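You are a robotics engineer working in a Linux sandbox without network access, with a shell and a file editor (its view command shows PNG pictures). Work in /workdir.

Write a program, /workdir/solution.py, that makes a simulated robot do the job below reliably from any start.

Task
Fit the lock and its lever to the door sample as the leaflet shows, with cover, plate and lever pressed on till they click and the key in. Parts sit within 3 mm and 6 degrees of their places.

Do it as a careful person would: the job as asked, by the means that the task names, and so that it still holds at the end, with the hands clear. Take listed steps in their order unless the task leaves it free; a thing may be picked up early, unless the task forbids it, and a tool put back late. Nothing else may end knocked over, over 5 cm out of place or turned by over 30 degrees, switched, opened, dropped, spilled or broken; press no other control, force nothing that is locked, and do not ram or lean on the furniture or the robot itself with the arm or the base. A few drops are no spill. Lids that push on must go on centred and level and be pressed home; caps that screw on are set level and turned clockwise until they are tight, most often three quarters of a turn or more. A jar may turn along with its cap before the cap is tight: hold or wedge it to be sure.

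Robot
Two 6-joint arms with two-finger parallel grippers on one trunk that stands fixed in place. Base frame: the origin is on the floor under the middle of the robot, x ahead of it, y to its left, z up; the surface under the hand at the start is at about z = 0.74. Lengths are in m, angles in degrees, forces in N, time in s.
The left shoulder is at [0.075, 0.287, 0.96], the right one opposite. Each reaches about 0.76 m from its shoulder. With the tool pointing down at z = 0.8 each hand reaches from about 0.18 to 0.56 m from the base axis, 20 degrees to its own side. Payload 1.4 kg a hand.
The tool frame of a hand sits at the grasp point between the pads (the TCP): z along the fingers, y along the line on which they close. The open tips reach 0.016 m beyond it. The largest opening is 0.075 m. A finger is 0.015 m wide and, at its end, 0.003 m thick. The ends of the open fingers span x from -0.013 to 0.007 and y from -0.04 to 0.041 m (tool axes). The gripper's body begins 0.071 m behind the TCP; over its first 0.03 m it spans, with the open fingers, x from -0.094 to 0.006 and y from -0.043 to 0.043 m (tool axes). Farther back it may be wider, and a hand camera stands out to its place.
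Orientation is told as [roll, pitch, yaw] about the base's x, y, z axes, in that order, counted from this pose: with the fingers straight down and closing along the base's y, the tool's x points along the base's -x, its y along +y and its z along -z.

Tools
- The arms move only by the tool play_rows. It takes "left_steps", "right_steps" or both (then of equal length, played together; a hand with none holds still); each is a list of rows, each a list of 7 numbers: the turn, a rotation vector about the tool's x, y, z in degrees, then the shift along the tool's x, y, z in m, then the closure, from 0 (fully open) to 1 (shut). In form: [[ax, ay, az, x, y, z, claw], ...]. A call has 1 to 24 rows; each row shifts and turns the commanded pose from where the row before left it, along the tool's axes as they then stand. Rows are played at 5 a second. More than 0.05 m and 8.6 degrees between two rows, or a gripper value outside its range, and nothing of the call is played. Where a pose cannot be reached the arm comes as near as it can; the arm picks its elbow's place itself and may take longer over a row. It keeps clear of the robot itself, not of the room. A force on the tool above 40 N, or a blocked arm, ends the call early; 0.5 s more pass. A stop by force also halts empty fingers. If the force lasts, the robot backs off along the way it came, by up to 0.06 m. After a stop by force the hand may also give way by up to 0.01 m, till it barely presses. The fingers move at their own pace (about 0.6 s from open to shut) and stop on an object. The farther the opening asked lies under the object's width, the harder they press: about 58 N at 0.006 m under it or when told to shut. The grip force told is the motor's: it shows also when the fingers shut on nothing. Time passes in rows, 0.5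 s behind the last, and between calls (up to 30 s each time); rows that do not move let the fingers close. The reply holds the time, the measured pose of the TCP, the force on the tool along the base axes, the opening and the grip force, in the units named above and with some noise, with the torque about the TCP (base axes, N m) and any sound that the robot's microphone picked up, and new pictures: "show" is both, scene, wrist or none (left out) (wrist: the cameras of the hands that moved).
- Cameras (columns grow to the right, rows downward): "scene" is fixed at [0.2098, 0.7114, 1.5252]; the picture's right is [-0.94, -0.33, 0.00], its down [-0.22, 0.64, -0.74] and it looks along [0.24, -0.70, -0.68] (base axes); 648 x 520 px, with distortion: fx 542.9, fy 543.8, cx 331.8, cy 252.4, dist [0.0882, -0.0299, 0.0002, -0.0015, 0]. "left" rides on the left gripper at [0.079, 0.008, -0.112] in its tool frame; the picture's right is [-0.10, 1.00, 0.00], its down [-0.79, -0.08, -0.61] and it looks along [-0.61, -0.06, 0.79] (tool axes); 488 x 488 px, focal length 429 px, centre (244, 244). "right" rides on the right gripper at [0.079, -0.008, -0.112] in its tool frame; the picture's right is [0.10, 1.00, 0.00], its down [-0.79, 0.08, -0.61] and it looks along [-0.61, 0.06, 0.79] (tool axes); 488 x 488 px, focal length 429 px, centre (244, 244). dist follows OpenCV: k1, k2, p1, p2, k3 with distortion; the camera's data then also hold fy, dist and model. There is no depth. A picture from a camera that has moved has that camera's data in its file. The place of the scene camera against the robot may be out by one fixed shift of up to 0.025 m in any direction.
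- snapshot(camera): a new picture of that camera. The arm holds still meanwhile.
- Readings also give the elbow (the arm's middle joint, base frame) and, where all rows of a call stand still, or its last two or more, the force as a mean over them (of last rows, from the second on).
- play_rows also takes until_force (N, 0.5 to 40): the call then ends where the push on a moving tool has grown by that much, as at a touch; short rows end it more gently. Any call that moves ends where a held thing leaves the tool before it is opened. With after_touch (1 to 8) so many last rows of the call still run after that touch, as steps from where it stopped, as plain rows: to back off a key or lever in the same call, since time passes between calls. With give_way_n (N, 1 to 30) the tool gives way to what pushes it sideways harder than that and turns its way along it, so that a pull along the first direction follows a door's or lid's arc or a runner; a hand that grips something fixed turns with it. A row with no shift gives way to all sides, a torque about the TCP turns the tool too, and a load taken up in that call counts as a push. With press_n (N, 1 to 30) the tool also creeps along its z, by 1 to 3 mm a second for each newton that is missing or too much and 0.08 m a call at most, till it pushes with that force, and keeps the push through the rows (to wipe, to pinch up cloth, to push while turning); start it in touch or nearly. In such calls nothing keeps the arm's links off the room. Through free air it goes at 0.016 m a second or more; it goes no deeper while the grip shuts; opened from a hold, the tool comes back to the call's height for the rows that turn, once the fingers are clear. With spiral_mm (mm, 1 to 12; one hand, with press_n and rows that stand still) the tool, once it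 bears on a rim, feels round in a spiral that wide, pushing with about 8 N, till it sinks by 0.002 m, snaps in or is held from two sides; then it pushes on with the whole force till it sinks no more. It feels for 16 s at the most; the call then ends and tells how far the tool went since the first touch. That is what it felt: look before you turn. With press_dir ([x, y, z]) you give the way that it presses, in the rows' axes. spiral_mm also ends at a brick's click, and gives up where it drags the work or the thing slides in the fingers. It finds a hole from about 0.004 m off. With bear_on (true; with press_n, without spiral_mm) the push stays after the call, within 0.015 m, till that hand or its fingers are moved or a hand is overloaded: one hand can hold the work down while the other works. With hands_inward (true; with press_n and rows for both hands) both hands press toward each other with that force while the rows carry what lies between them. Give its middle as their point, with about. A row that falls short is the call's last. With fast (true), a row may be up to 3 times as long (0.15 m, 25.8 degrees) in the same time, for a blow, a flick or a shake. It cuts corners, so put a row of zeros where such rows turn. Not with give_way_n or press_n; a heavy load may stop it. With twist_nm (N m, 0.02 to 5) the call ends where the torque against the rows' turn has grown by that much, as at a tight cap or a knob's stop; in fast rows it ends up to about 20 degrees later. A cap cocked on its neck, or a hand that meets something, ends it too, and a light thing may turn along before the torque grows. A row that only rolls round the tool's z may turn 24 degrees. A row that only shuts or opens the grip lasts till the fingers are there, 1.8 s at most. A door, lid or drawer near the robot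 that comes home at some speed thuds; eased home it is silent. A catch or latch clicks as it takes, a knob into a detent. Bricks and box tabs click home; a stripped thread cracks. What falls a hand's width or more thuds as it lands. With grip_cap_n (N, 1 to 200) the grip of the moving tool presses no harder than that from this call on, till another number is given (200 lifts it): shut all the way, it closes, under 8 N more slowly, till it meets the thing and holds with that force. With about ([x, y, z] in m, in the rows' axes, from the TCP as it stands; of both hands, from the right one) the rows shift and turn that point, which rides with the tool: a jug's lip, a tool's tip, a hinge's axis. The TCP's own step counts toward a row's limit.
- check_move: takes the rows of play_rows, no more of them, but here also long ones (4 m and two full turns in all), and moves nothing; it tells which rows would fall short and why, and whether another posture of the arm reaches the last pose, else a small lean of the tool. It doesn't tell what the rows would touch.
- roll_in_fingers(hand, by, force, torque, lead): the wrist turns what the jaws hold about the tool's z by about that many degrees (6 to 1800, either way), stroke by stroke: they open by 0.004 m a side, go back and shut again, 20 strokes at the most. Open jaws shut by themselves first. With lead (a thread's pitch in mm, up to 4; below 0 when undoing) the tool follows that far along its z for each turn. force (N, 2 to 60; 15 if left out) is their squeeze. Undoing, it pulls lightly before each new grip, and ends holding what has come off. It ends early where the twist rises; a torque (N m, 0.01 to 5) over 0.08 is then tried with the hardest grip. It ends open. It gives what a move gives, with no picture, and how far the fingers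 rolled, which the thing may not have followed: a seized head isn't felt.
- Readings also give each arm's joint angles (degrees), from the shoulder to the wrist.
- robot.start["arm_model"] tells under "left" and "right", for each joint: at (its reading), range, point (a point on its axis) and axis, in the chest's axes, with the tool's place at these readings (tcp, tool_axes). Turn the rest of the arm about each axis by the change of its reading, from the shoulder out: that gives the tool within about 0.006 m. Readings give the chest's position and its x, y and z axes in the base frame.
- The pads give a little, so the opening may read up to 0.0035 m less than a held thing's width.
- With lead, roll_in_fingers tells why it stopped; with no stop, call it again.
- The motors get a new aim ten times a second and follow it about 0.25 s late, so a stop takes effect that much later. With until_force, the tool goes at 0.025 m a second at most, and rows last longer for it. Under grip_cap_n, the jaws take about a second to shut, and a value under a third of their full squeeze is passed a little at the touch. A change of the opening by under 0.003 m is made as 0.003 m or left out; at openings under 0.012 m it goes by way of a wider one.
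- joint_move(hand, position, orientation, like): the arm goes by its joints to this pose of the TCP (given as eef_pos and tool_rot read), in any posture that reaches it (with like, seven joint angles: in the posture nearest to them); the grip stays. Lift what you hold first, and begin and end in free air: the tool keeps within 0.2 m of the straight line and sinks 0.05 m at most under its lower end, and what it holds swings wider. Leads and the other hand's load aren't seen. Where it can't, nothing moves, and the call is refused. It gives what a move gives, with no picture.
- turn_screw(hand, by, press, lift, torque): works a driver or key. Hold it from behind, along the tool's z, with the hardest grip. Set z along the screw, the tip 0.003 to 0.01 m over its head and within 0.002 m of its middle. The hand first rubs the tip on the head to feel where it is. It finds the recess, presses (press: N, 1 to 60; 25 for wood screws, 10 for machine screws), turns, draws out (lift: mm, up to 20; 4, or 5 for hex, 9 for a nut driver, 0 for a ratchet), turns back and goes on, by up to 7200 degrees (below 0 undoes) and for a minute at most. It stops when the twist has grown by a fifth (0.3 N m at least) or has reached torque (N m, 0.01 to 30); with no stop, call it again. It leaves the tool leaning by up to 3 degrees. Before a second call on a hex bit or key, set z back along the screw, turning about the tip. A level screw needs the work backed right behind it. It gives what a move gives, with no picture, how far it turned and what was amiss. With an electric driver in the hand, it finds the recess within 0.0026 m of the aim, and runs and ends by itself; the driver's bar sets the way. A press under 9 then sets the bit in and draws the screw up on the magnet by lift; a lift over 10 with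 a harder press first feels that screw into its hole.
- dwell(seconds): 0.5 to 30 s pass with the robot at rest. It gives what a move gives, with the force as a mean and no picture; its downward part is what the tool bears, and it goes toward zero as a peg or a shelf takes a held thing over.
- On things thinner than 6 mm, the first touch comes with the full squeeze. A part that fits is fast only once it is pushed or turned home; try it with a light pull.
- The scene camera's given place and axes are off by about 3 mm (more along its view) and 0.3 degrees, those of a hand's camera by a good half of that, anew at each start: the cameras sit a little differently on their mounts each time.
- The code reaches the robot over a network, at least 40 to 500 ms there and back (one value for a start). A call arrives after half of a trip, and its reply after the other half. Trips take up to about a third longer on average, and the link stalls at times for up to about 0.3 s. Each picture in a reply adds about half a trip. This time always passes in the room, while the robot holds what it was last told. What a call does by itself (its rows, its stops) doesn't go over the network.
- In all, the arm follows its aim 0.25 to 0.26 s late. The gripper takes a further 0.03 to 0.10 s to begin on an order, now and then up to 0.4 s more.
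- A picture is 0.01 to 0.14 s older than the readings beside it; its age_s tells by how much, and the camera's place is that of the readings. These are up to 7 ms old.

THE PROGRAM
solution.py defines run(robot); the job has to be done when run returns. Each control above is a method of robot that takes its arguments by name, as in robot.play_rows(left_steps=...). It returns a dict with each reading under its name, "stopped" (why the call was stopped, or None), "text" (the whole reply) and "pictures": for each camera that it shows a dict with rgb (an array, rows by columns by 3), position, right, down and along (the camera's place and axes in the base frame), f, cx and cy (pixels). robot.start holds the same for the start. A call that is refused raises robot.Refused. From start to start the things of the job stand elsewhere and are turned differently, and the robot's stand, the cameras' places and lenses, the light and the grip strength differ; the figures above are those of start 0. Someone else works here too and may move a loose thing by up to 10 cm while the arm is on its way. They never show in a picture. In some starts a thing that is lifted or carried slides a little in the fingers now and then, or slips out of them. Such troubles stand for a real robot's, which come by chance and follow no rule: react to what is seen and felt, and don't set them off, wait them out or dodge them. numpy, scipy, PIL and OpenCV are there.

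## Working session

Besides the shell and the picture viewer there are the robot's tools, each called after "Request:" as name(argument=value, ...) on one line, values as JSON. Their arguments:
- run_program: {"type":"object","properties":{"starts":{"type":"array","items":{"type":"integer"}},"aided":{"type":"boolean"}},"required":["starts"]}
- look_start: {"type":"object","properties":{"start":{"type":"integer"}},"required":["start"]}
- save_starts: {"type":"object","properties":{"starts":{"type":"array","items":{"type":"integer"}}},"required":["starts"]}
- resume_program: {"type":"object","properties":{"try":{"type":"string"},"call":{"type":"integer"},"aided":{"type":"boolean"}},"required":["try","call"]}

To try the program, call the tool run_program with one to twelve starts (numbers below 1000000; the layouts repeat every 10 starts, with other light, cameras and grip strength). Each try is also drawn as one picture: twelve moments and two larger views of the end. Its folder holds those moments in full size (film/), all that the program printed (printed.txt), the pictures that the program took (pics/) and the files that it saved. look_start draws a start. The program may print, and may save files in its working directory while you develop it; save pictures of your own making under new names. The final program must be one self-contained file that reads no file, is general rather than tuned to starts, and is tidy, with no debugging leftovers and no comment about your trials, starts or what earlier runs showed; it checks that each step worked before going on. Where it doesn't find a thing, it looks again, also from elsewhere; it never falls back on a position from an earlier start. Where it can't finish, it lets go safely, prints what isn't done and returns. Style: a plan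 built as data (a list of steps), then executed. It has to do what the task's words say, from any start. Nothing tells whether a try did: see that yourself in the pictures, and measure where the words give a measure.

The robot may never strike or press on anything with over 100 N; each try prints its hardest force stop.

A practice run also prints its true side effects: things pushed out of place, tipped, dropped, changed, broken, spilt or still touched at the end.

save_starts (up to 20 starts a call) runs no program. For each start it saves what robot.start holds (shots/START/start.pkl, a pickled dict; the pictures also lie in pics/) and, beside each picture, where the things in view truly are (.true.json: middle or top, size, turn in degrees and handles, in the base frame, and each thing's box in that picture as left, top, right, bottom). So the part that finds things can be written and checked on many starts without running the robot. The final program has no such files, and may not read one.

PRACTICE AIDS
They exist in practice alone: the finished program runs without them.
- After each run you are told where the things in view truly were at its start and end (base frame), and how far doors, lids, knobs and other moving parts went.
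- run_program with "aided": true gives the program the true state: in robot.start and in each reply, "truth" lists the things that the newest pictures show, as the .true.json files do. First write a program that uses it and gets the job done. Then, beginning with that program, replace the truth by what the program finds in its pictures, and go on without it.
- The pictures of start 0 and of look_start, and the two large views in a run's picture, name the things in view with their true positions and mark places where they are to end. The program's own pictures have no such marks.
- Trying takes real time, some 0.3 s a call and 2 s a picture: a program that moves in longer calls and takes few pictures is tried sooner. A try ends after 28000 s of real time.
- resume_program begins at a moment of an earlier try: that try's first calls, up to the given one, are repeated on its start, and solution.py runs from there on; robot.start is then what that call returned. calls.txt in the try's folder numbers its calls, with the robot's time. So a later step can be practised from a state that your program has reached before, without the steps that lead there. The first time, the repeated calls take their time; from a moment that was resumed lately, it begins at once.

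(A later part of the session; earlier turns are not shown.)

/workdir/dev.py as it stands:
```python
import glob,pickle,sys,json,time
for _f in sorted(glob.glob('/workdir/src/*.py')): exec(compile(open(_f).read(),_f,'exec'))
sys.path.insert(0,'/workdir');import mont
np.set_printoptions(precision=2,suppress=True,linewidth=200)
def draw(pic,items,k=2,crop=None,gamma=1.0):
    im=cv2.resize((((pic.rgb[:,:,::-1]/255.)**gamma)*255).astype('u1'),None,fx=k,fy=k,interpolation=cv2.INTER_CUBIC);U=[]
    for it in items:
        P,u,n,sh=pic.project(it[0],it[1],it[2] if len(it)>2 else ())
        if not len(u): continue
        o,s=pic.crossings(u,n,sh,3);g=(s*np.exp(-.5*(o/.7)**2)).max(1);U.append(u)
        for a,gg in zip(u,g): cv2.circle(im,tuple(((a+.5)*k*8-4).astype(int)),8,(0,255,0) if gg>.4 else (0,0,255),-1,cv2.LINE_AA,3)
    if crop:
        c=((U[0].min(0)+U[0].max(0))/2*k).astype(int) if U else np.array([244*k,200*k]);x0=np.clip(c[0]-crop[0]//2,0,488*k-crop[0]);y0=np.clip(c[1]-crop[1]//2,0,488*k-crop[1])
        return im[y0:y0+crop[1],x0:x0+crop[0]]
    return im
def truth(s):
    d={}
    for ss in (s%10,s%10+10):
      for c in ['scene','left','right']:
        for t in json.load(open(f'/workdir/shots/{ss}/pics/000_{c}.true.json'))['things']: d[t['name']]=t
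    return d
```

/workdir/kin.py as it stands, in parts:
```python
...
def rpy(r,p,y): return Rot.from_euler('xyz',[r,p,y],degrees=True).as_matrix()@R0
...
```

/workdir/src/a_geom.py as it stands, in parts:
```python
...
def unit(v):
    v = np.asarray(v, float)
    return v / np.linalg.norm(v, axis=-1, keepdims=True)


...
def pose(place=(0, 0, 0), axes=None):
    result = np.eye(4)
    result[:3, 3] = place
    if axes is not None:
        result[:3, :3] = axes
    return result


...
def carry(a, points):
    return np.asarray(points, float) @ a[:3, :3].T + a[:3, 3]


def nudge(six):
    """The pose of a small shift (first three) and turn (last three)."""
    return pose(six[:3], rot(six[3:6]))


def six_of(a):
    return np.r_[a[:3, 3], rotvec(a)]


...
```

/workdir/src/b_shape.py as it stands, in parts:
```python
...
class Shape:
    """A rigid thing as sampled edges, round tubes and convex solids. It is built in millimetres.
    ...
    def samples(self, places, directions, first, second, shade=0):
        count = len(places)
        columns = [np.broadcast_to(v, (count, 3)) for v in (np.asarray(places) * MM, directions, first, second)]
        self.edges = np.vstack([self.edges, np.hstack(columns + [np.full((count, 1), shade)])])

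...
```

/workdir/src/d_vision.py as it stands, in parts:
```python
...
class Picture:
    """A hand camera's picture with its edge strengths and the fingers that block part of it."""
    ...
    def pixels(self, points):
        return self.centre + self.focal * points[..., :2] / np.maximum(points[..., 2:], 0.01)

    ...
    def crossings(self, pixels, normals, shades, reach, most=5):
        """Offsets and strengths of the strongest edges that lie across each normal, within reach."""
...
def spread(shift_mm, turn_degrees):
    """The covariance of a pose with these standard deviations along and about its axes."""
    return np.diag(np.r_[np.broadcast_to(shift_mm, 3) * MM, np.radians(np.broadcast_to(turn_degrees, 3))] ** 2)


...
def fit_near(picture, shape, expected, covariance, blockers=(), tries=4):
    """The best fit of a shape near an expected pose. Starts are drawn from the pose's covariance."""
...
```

View /workdir/tmp/a.png

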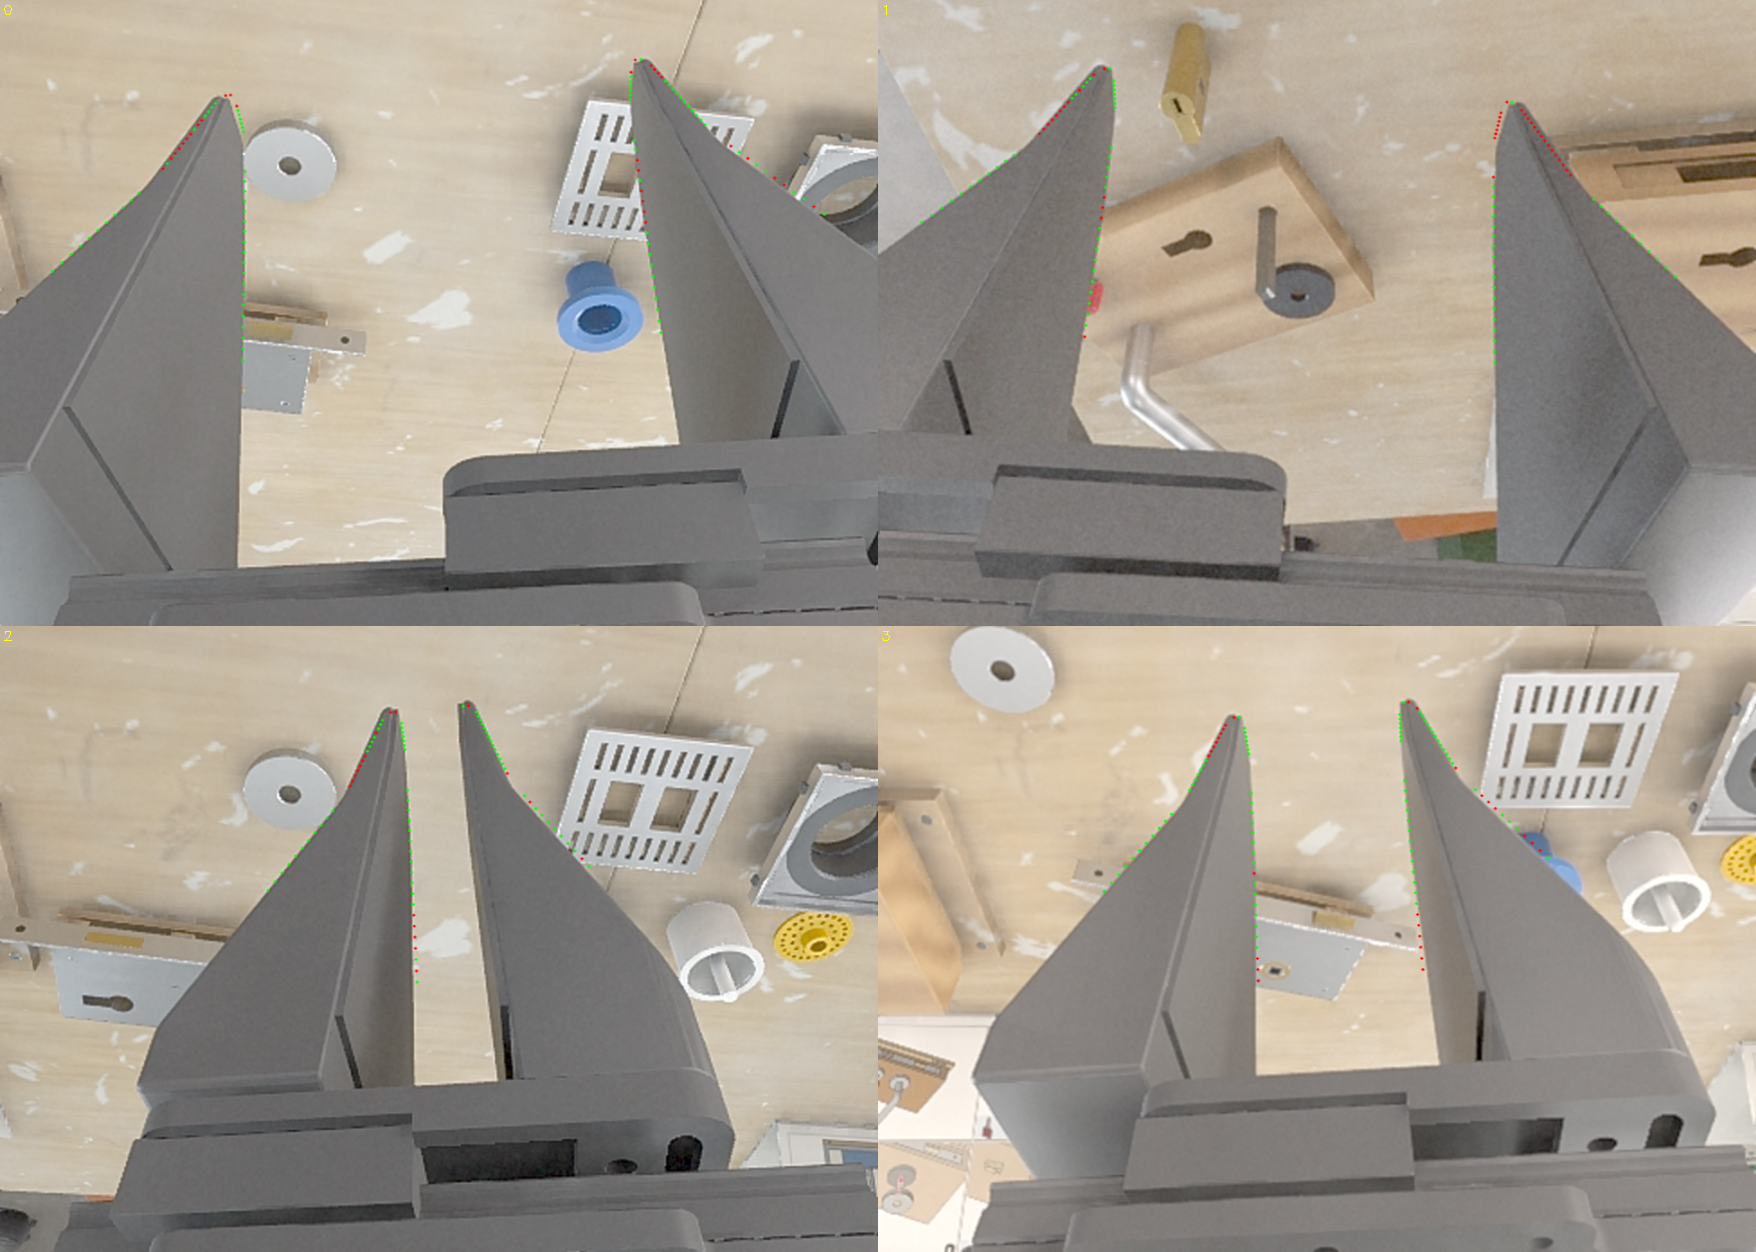

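```bash
cd /workdir && cat > tmp/fing3.py <<'E'
exec(open('/workdir/dev.py').read())
from kin import rpy
D=dict(xa=6.5,o1=3.1,o2=7.6,xb=6.5,o3=9.0,o4=17.5,zt=16,zi=15.2,zj=14.5,f1=-6,f2=-29,gap=0,gap2=0)
def build(D,op):
    s=Shape()
    for side in(-1,1):
        at=lambda x,o,z:(x,side*(op*500+o),z)
        def ln(a,b,f,n):
            a,b=np.array(a,float),np.array(b,float);s.samples(a+np.linspace(0,1,n)[:,None]*(b-a),unit(b-a),f,f)
        ln(at(D['xa'],D['o1'],13.5),at(D['xa'],D['o2'],-7),X,14)
        ln(at(D['xb'],D['o3'],-13),at(D['xb'],D['o4'],-32),X,14)
        ln(at(6,0.8,D['zt']),at(6,1.8,D['zt']),X,3)
        ln(at(3,D['gap'],D['zi']),at(-2,D['gap'],D['zj']),-side*Y,4)
        ln(at(D['f1'],D['gap'],10.5),at(D['f2'],D['gap2'],-21),-side*Y,14)
    return s
cams=[]
for s in range(10,20):
    st,log=pickle.load(open(f'runs/007_start{s}/log.pkl','rb'))
    for ids in ((0,4,10,11,12),(5,8,9)):
        L=[]
        for i in ids:
            r=log[i];h=r['hand'];p=Picture(r['pic'],r[h+'_gripper_width']);M=inv(p.read)@pose(r[h+'_eef_pos'],rpy(*r[h+'_tool_rot']))
            L.append((p,r[h+'_gripper_width'],M))
        cams.append(L)
m=np.zeros((20,6));free=list(D);nd=len(free);D0=dict(D)
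for it,w0 in enumerate((2.5,2,1.5,1,.7,.5,.4,.4)):
    H=np.zeros((nd+120,)*2);g=np.zeros(nd+120);Q=[]
    for c,L in enumerate(cams):
        for p,op,M in L:
            def px(D,mm,e=None): 
                e=build(D,op).edges if e is None else e
                return p.pixels(carry(inv(nudge(mm))@M,e[:,:3]))
            e=build(D,op).edges;u=px(D,m[c],e);e2=e.copy();e2[:,:3]+=1e-4*e[:,3:6];t=unit(px(D,m[c],e2)-u);n=np.c_[t[:,1],-t[:,0]]
            eye=inv(M)[:3,3];vis=(unit(eye-e[:,:3])*e[:,6:9]).sum(1)>0.01
            o,sg=p.crossings(u,n,e[:,12],5)
            lk=sg*np.exp(-.5*(o/w0)**2);sh=lk/(lk.sum(1,keepdims=True)+.1)*vis[:,None];Q.append((sg*np.exp(-.5*(o/.7)**2)).max(1)[vis].mean())
            J=np.zeros((len(u),nd+120))
            for k,nm in enumerate(free): J[:,k]=((px({**D,nm:D[nm]+1e-3},m[c])-u)*n).sum(1)/1e-3
            for k in range(6): J[:,nd+6*c+k]=((px(D,m[c]+np.eye(6)[k]*1e-6,e)-u)*n).sum(1)/1e-6
            H+=(J.T*sh.sum(1))@J/(2*w0)**2;g+=J.T@(sh*o).sum(1)/(2*w0)**2
    pr=np.r_[np.ones(nd)/1.5**2,np.tile(np.r_[1/1.5e-3**2,1/1.5e-3**2,1/2.5e-3**2,np.ones(3)/np.radians(.17)**2],20)]
    x=np.linalg.solve(H+np.diag(pr),g-pr*np.r_[[D[k]-D0[k] for k in free],m.ravel()])
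    for k,nm in enumerate(free): D[nm]+=x[k]
    m+=x[nd:].reshape(20,6)
print({k:round(v,2) for k,v in D.items()},np.mean(Q),np.min(Q));print(np.sqrt(np.diag(np.linalg.inv(H+np.diag(pr))))[:nd]);print((m*np.r_[[1e3]*3,[57.3]*3]).T)
E
python3 tmp/fing3.py
```

```text
{'xa': np.float64(7.19), 'o1': np.float64(3.09), 'o2': np.float64(7.13), 'xb': np.float64(7.3), 'o3': np.float64(8.31), 'o4': np.float64(16.62), 'zt': np.float64(16.4), 'zi': np.float64(14.16), 'zj': np.float64(14.04), 'f1': np.float64(-7.29), 'f2': np.float64(-31.93), 'gap': np.float64(0.06), 'gap2': np.float64(0.55)} 0.4198432433543703 0.1500929781489515
[0.34 0.09 0.09 0.34 0.18 0.18 0.6  0.42 0.42 0.53 0.57 0.03 0.05]
[[-0.13  0.46 -0.88  0.44 -0.05  0.09  0.25  0.06  0.91  0.03 -0.82  0.67 -0.42 -0.08 -0.41 -0.08  0.17  0.56  0.19  0.26]
 [-0.18 -0.47 -0.76 -0.39 -0.16  0.68  0.23 -0.63  0.18 -1.36 -0.22  0.1  -0.45 -0.56  0.33  0.66 -0.72  0.41  0.91  0.1 ]
 [ 0.82  0.26 -0.89 -2.83 -2.43 -1.07 -1.02  0.47 -1.34  1.27  0.34 -0.33  1.72  1.23 -2.82 -0.47 -0.49  1.04 -3.69 -1.39]
 [-0.03 -0.27 -0.25 -0.17 -0.29  0.13  0.    0.03 -0.02 -0.    0.06  0.21  0.18  0.27  0.09  0.22 -0.24 -0.14  0.08  0.09]
 [ 0.34  0.19 -0.07  0.06  0.26  0.01  0.29  0.01 -0.16  0.06  0.16 -0.02 -0.02  0.05 -0.14  0.07  0.26  0.06 -0.28 -0.05]
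 [ 0.32  0.12 -0.46 -0.07  0.04  0.13  0.19 -0.03  0.47  0.27 -0.28  0.2  -0.19 -0.05  0.    0.2   0.24 -0.1  -0.06 -0.11]]
```

```bash
cd /workdir && cat >> tmp/fing3.py <<'E'
np.set_printoptions(precision=1)
print(np.array(Q[:24]))
for c in (0,1,6):
  for p,op,M in cams[c]:
    e=build(D,op).edges;px=lambda e:p.pixels(carry(inv(nudge(m[c]))@M,e[:,:3]))
    u=px(e);e2=e.copy();e2[:,:3]+=1e-4*e[:,3:6];t=unit(px(e2)-u);n=np.c_[t[:,1],-t[:,0]]
    o,sg=p.crossings(u,n,e[:,12],5);k=[0,6,13,14,20,27,29,31,34,35,41,48];k=k+[49+j for j in k]
    print(c,op,o[k,0])
E
python3 tmp/fing3.py | tail -16
```

```text
 [ 0.34  0.19 -0.07  0.06  0.26  0.01  0.29  0.01 -0.16  0.06  0.16 -0.02 -0.02  0.05 -0.14  0.07  0.26  0.06 -0.28 -0.05]
 [ 0.32  0.12 -0.46 -0.07  0.04  0.13  0.19 -0.03  0.47  0.27 -0.28  0.2  -0.19 -0.05  0.    0.2   0.24 -0.1  -0.06 -0.11]]
[0.4 0.6 0.5 0.5 0.5 0.7 0.6 0.3 0.6 0.4 0.6 0.4 0.5 0.6 0.4 0.8 0.2 0.6 0.6 0.6 0.6 0.5 0.6 0.3]
0 0.0751 [ 0.1  0.1  0.4  0.2  0.3  0.5  1.5 -0.6 -0.6 -1.1 -0.4 -1.5 -5.1  1.3  3.8 -3.4  2.4 -1.5 -1.7 -4.  -4.  -4.2  1.6 -4.8]
0 0.0751 [-0.5  0.   0.2 -0.2 -0.2  0.  -0.2  0.3  0.1 -0.4  0.3 -0.8 -3.2 -4.2  4.6 -4.9 -3.  -2.1 -0.3 -3.  -3.2 -3.4 -4.4 -3.6]
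0 0.053 [ 0.   0.2  0.5 -0.2 -0.4 -0.2 -0.4  0.4  0.5 -0.3  0.4 -1.4 -2.1 -3.2  4.4 -3.6 -4.6 -1.3  0.5 -2.1 -2.1 -1.7 -2.6 -1.6]
0 0.0299 [ 0.1  0.2  0.4 -0.1  0.3  0.4 -0.  -0.2 -0.4 -0.8 -0.5 -2.4 -1.8 -2.5  3.3 -3.4 -4.3  4.1  0.3 -0.7 -1.  -1.  -1.6 -0.2]
0 0.0109 [-0.  -0.1  0.3 -0.2 -0.  -0.3 -0.4 -0.4 -0.5 -0.8 -0.7 -3.2 -0.9 -1.6 -2.6 -2.6 -3.2 -4.7  0.7 -0.8 -1.1 -1.  -0.4  1.1]
1 0.0751 [-0.2 -0.   0.5 -0.9  0.5  0.8 -0.8  0.8  0.9  0.2  1.1 -0.5  1.4  1.2  0.7  0.6  0.3 -0.2 -0.2  1.   0.9  1.1  0.   0.7]
1 0.0751 [-1.1 -1.  -0.6 -0.6  0.2  0.1  0.  -1.  -0.9 -1.4  2.5 -1.8  0.3 -0.  -0.6 -0.5 -1.   3.9 -0.3 -0.2 -0.3 -0.  -1.1 -0.5]
1 0.0751 [-2.9 -3.  -2.8 -2.8 -2.3 -2.2 -0.3 -2.6 -2.5 -3.1 -2.4 -3.8 -0.9 -1.3 -2.3 -1.5 -2.1 -2.6  0.8 -2.3 -2.4 -2.  -3.1 -2.5]
6 0.0751 [-3.9 -4.1 -4.  -3.9 -3.7 -3.6  3.4 -3.  -2.8 -3.5 -2.5 -3.5  0.7  0.1 -0.6 -0.4 -1.  -1.6  1.4 -1.  -1.1 -0.5 -1.4 -0.3]
6 0.0751 [-5.  -5.  -5.  -5.2 -5.1 -5.1 -1.8 -2.3 -2.4 -3.3 -2.5 -3.4  2.1  1.5  1.1  1.3  0.4  0.5  2.5 -0.3 -0.3 -3.7 -0.4  0.5]
6 0.0529 [-4.  -4.  -3.9 -4.3 -3.9 -3.9 -1.4 -2.4 -2.3 -2.3 -2.1 -3.6  1.  -0.1 -0.3  0.  -0.5 -1.5  2.1 -0.3 -0.3  0.4 -0.7  0.6]
6 0.03 [-3.4 -3.2 -3.1 -3.5 -3.1 -3.  -1.6 -1.8 -1.9 -2.4 -1.9 -3.8  0.  -0.6 -2.  -1.1 -1.3 -3.4  2.8 -0.7 -1.1 -0.8 -1.2  0.4]
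6 0.0111 [-2.5 -2.4 -2.1 -2.5 -2.  -1.8 -1.9 -1.3 -1.2 -1.6 -1.3 -3.2 -0.6 -1.2 -2.1 -1.9 -2.6 -3.6  2.8 -1.9 -2.3 -2.1 -1.4  0.5]
```

```bash
cd /workdir && python3 - <<'E'
s=open('tmp/fing3.py').read()
s=s.replace("M=inv(p.read)@pose(r[h+'_eef_pos'],rpy(*r[h+'_tool_rot']))","M=inv(Picture(st['pictures'][h],.07).read)@pose(st[h+'_eef_pos'],rpy(*st[h+'_tool_rot']))")
s=s.replace("for c in (0,1,6):","print([(inv(L[0][2])[:3,3]*1e3).round(1) for L in cams[:8]])\nfor c in (0,1,6):").replace("{k:round(v,2)","{k:round(float(v),2)")
open('tmp/fing3.py','w').write(s)
E
python3 tmp/fing3.py
```

```text
{'xa': 7.47, 'o1': 3.01, 'o2': 6.72, 'xb': 6.82, 'o3': 8.77, 'o4': 16.86, 'zt': 16.34, 'zi': 13.86, 'zj': 13.82, 'f1': -7.36, 'f2': -33.58, 'gap': 0.01, 'gap2': 0.89} 0.5610865572276769 0.19186762147665443
[0.34 0.08 0.08 0.34 0.18 0.18 0.6  0.42 0.42 0.53 0.58 0.03 0.05]
[[ 1.12  0.8  -0.76  0.14 -0.28 -0.68  0.81  0.04  0.68  0.24 -0.17  0.21 -0.66  0.33 -0.56 -0.21 -0.01  0.37 -0.71  0.78]
 [-0.02 -0.64 -0.47 -0.57  0.35 -0.57  0.38 -0.64  0.67 -0.82  0.19 -1.07 -0.49 -1.44 -0.58  0.36  0.06 -0.09  0.24  0.98]
 [ 1.23  0.08 -2.25 -2.96 -3.54 -0.13 -0.52  0.9  -0.86  1.24 -0.53  2.07  0.96  2.72 -2.67  0.44 -0.52  0.34 -4.88 -2.4 ]
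 [ 0.03 -0.36 -0.16 -0.23 -0.29 -0.2   0.21  0.08  0.21  0.23  0.26  0.16  0.13  0.11 -0.3   0.12  0.16 -0.29 -0.41  0.41]
 [-0.16  0.19 -0.18  0.14  0.37  0.16  0.01 -0.01 -0.15 -0.06 -0.13  0.06  0.08 -0.09  0.04  0.06  0.4   0.11 -0.01  0.08]
 [ 0.24  0.01 -0.23 -0.03 -0.06 -0.12 -0.08 -0.04  0.34  0.2  -0.19  0.37 -0.5  -0.03 -0.09  0.08  0.12  0.06 -0.18 -0.09]]
[0.5 0.6 0.5 0.5 0.4 0.9 0.8 0.9 0.9 0.9 0.8 0.7 0.7 0.9 0.9 0.9 0.9 0.8 0.7 0.7 0.7 0.9 0.9 0.9]
[array([  79.6,    7.5, -111.4]), array([  79.1,   -8.2, -112.3]), array([  79. ,    8.2, -111.7]), array([  79.3,   -7.1, -112.6]), array([  79.4,    8.5, -111.4]), array([  79.7,   -7.3, -112.7]), array([  79.4,    7.3, -111.2]), array([  79.4,   -8.2, -112.3])]
0 0.0751 [ 0.4  0.5  0.4  0.2  0.1 -0.1 -0.   0.6  0.3 -0.6  0.1 -0.9 -4.3 -4.1 -4.8 -4.8 -5.   1.9 -0.1 -3.5 -3.6 -3.3 -4.5 -3.8]
0 0.0751 [ 0.4  0.5  0.4  0.3  0.1 -0.3 -0.2  0.5  0.2 -0.6  0.3 -0.8 -4.3 -4.2 -4.8 -4.8 -5.   0.2 -0.2 -3.5 -3.7 -3.7 -4.8 -3.8]
0 0.053 [ 0.2  0.1  0.1 -0.1 -0.4 -0.1  0.  -0.4 -0.4 -1.3 -0.3 -1.8 -3.2 -3.6  4.6 -4.7 -5.1 -5.2  0.5 -3.1  4.4 -2.6 -3.5 -2.8]
0 0.0299 [-0.1 -0.3 -0.4 -0.3  0.   0.1  0.2 -1.1 -1.3 -1.8 -1.2 -2.7 -3.1 -3.1  4.  -4.5 -4.3 -5.1  0.3 -1.6 -1.9 -2.  -2.7 -1.7]
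0 0.0109 [-0.2 -0.7 -0.7 -0.1 -0.   0.1  0.4 -1.7 -1.8 -2.1 -1.6 -3.5 -2.6 -2.5 -2.8 -4.2 -4.6  0.9  0.4 -2.  -2.3 -2.2 -2.1 -0.8]
1 0.0751 [ 0.   0.  -0.2  0.6  0.3  0.2 -0.1  0.1  0.1 -0.5  0.6 -0.8  0.1  0.1  0.   0.1 -0.  -0.1 -0.3 -0.  -0.   0.5 -0.5  0.3]
1 0.0751 [ 0.1 -0.1 -0.2  0.1  0.5  0.1 -0.1  0.1  0.1 -0.6  0.3 -0.9  0.3  0.1  0.   0.1 -0.1  5.2 -0.3 -0.   0.   0.5 -0.5  0.1]
1 0.0751 [ 0.1 -0.1 -0.3  0.1  0.2  0.1 -0.   0.1  0.1 -0.5  0.3 -0.9  0.1  0.1 -0.1  0.1 -0.1 -0.1 -0.3  0.  -0.   0.5 -0.5  0.4]
6 0.0751 [-4.3 -4.6 -4.9 -4.7 -4.5 -4.5  2.3 -3.  -3.1 -4.  -2.9 -3.8  0.3  0.2  0.1  0.3  0.1 -0.2  3.2 -2.2 -2.2 -1.3 -2.1 -0.9]
6 0.0751 [-4.3 -4.6 -4.9 -4.7 -4.5 -4.6  2.1 -3.  -3.1 -3.9 -2.9 -3.4  0.2 -0.3  0.1  0.1  0.9  0.3  3.3 -2.2 -2.1 -1.1 -1.9 -1. ]
6 0.0529 [-4.4 -4.7 -4.8 -4.3 -4.3 -4.3 -1.1 -3.1 -3.1 -3.3 -2.9 -3.8 -0.2 -1.1 -0.4 -0.6 -0.9 -2.   3.4 -2.  -1.9 -1.  -2.  -0.7]
6 0.03 [-3.9 -4.1 -4.3 -3.8 -3.5 -3.4 -1.8 -2.8 -2.9 -3.5 -2.5 -3.9 -1.2 -1.3 -2.  -2.  -1.2 -2.6  3.5 -2.  -2.4 -2.  -2.6 -1.1]
6 0.0111 [-3.5 -3.7 -3.8 -3.1 -2.6 -2.5 -2.3 -2.6 -2.6 -3.  -2.2 -3.4 -1.9 -2.  -2.2 -3.  -3.6 -4.1  3.3 -3.3 -3.6 -3.3 -3.  -1.3]
```

```bash
cd /workdir && python3 - <<'E'
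s=open('tmp/fing3.py').read()
s=s.replace("m=np.zeros((20,6));","""D.update(xa=7.2,o1=3.0,o2=6.8,xb=6.9,o3=8.7,o4=16.9,zt=16.3,zi=14,zj=14,f1=-7,f2=-32,gap2=.5)
m=np.zeros((20,6))
for c,L in enumerate(cams):
    p,op,M=L[0];sh=build(D,op);A=np.kron(np.eye(2),M[:3,:3].T)
    f=fit_near(p,sh,M,A@spread((2,2,4),.05)@A.T,tries=6);m[c]=six_of(M@inv(f.place))
""").replace("(2.5,2,1.5,1,.7,.5,.4,.4)","(1.5,1,.7,.5,.4,.4)").replace("1/2.5e-3**2","1/4e-3**2")
open('tmp/fing3.py','w').write(s)
E
python3 tmp/fing3.py
```

```text
{'xa': 7.07, 'o1': 3.05, 'o2': 6.69, 'xb': 7.33, 'o3': 7.74, 'o4': 15.7, 'zt': 16.45, 'zi': 14.75, 'zj': 14.74, 'f1': -9.03, 'f2': -36.22, 'gap': -0.03, 'gap2': 1.23} 0.8858714450725224 0.7766017997568399
[0.37 0.08 0.08 0.37 0.19 0.19 0.6  0.47 0.47 0.6  0.67 0.03 0.04]
[[ 1.41  1.06 -1.19  0.3   0.21 -0.39  1.83 -1.13  1.29  1.99 -2.39  1.38 -1.38 -1.07 -0.33 -3.    0.87  0.91 -0.87 -0.24]
 [ 0.18 -0.17 -0.2  -0.08  0.9  -0.06  0.39 -2.06  0.29 -2.51  1.68 -1.49 -0.56 -1.4  -0.26 -2.09 -0.23  0.89  0.95  0.34]
 [-0.34  1.26 -0.88 -1.76 -2.37  1.06  1.9  -3.1  -4.11  0.06  0.1  -0.02 -2.58 -1.14 -1.41 -0.34  0.66  2.49 -3.71 -6.72]
 [ 0.11 -0.12  0.02  0.01 -0.04  0.06  0.04  0.11 -0.03  0.04  0.05  0.05 -0.05 -0.05 -0.12  0.    0.11  0.13 -0.1  -0.01]
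 [-0.    0.07  0.    0.06  0.2   0.03  0.01 -0.1   0.04 -0.03  0.18  0.01 -0.1  -0.07 -0.03 -0.15  0.08 -0.03  0.06 -0.07]
 [-0.03 -0.03 -0.17 -0.06 -0.02 -0.15  0.01 -0.03  0.02  0.13  0.05 -0.31  0.   -0.   -0.07 -0.05  0.02 -0.24 -0.13 -0.17]]
[0.9 0.9 0.9 0.8 0.9 0.9 0.9 0.9 0.9 0.9 0.9 0.9 0.9 0.9 0.8 0.9 0.9 0.9 0.8 0.9 0.9 0.9 0.9 0.9]
[array([  79.6,    7.5, -111.4]), array([  79.1,   -8.2, -112.3]), array([  79. ,    8.2, -111.7]), array([  79.3,   -7.1, -112.6]), array([  79.4,    8.5, -111.4]), array([  79.7,   -7.3, -112.7]), array([  79.4,    7.3, -111.2]), array([  79.4,   -8.2, -112.3])]
0 0.0751 [ 0.   0.3  0.1  0.1  0.1  0.3  0.2  0.2  0.1 -0.9  0.2 -0.4 -0.4 -0.  -0.1  0.1 -0.3 -0.3  0.3  0.2  0.2  0.8 -0.2  0.5]
0 0.0751 [-0.   0.3  0.1  0.1  0.3  0.3 -0.   0.1 -0.  -0.8  0.3 -0.4 -0.4 -0.1 -0.1 -0.  -0.3  1.   0.1 -3.5  0.1  0.4 -0.8  0.5]
0 0.053 [ 0.1  0.1  0.1 -0.1 -0.2 -0.   0.  -0.2 -0.1 -1.   0.2 -0.6  0.2  0.  -0.2  0.1  0.  -0.   0.3  0.1  0.   0.7 -3.3  0.6]
0 0.0299 [ 0.1  0.1 -0.1 -0.3  0.4 -0.2 -0.  -0.4 -0.4 -0.9  0.1 -0.7 -0.1  0.1 -0.2  0.4  0.1  0.4  0.2  0.8  0.7  0.7 -0.1  0.8]
0 0.0109 [ 0.1 -0.1 -0.1 -0.2  0.1 -0.  -0.1 -0.5 -0.6 -0.9  0.1 -1.  -0.   0.   0.2  0.4 -0.   0.2  0.3  0.1 -0.3  0.1 -0.2  0.9]
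1 0.0751 [-0.1  0.1 -0.  -0.9  0.2  0.   0.1  0.   0.  -0.6  0.3 -0.4  0.1  0.1  0.1  0.1  0.  -0.  -0.3 -0.1 -0.1  0.8 -0.1  0.2]
1 0.0751 [-0.1 -0.1 -0.1 -0.2  0.4 -0.1  0.   0.   0.  -0.6  0.2 -0.4  0.2  0.   0.1  0.1  0.  -0.1 -0.3 -0.1 -0.1  0.8 -0.5  0.2]
1 0.0751 [-0.1 -0.1 -0.1 -0.2  0.  -0.   0.1  0.   0.  -0.7  0.3 -0.5  0.1  0.1 -0.1  0.1  0.  -0.  -0.3 -0.  -0.1  0.8 -0.1  0.3]
6 0.0751 [ 0.  -0.1 -0.1  0.  -0.  -0.   0.3  0.1  0.1 -0.6  0.4 -0.3  0.   0.   0.2  0.2  0.1  0.1 -0.  -0.1 -0.1  0.6 -0.4  0.3]
6 0.0751 [-0.   0.  -0.  -0.   0.  -0.   0.4  0.1  0.1 -0.7  0.5 -0.3 -0.1 -0.2  0.2  0.1 -0.3  0.3  0.  -0.2 -0.2  0.7 -0.4  0.3]
6 0.0529 [-0.1 -0.2 -0.2 -0.3 -0.2 -0.2  0.5 -0.2 -0.2 -1.1  0.1 -0.1  0.  -0.3  4.3  0.5 -0.5  0.   0.   0.4  0.4  1.  -0.4  0.7]
6 0.03 [ 0.   0.1  0.  -0.2  0.1 -0.   0.3 -0.1 -0.2 -0.7  0.4 -0.5 -0.2  0.1 -0.2  0.2  0.6 -0.2  0.4  0.5  0.1  0.3 -0.4  0.5]
6 0.0111 [ 0.2  0.1  0.1 -0.1  0.1  0.2 -0.1  0.   0.1 -0.4  0.8 -0.1 -0.4  0.   0.1  0.4 -0.1  0.   0.4 -0.4 -1.1 -0.6 -0.7  0.4]
```

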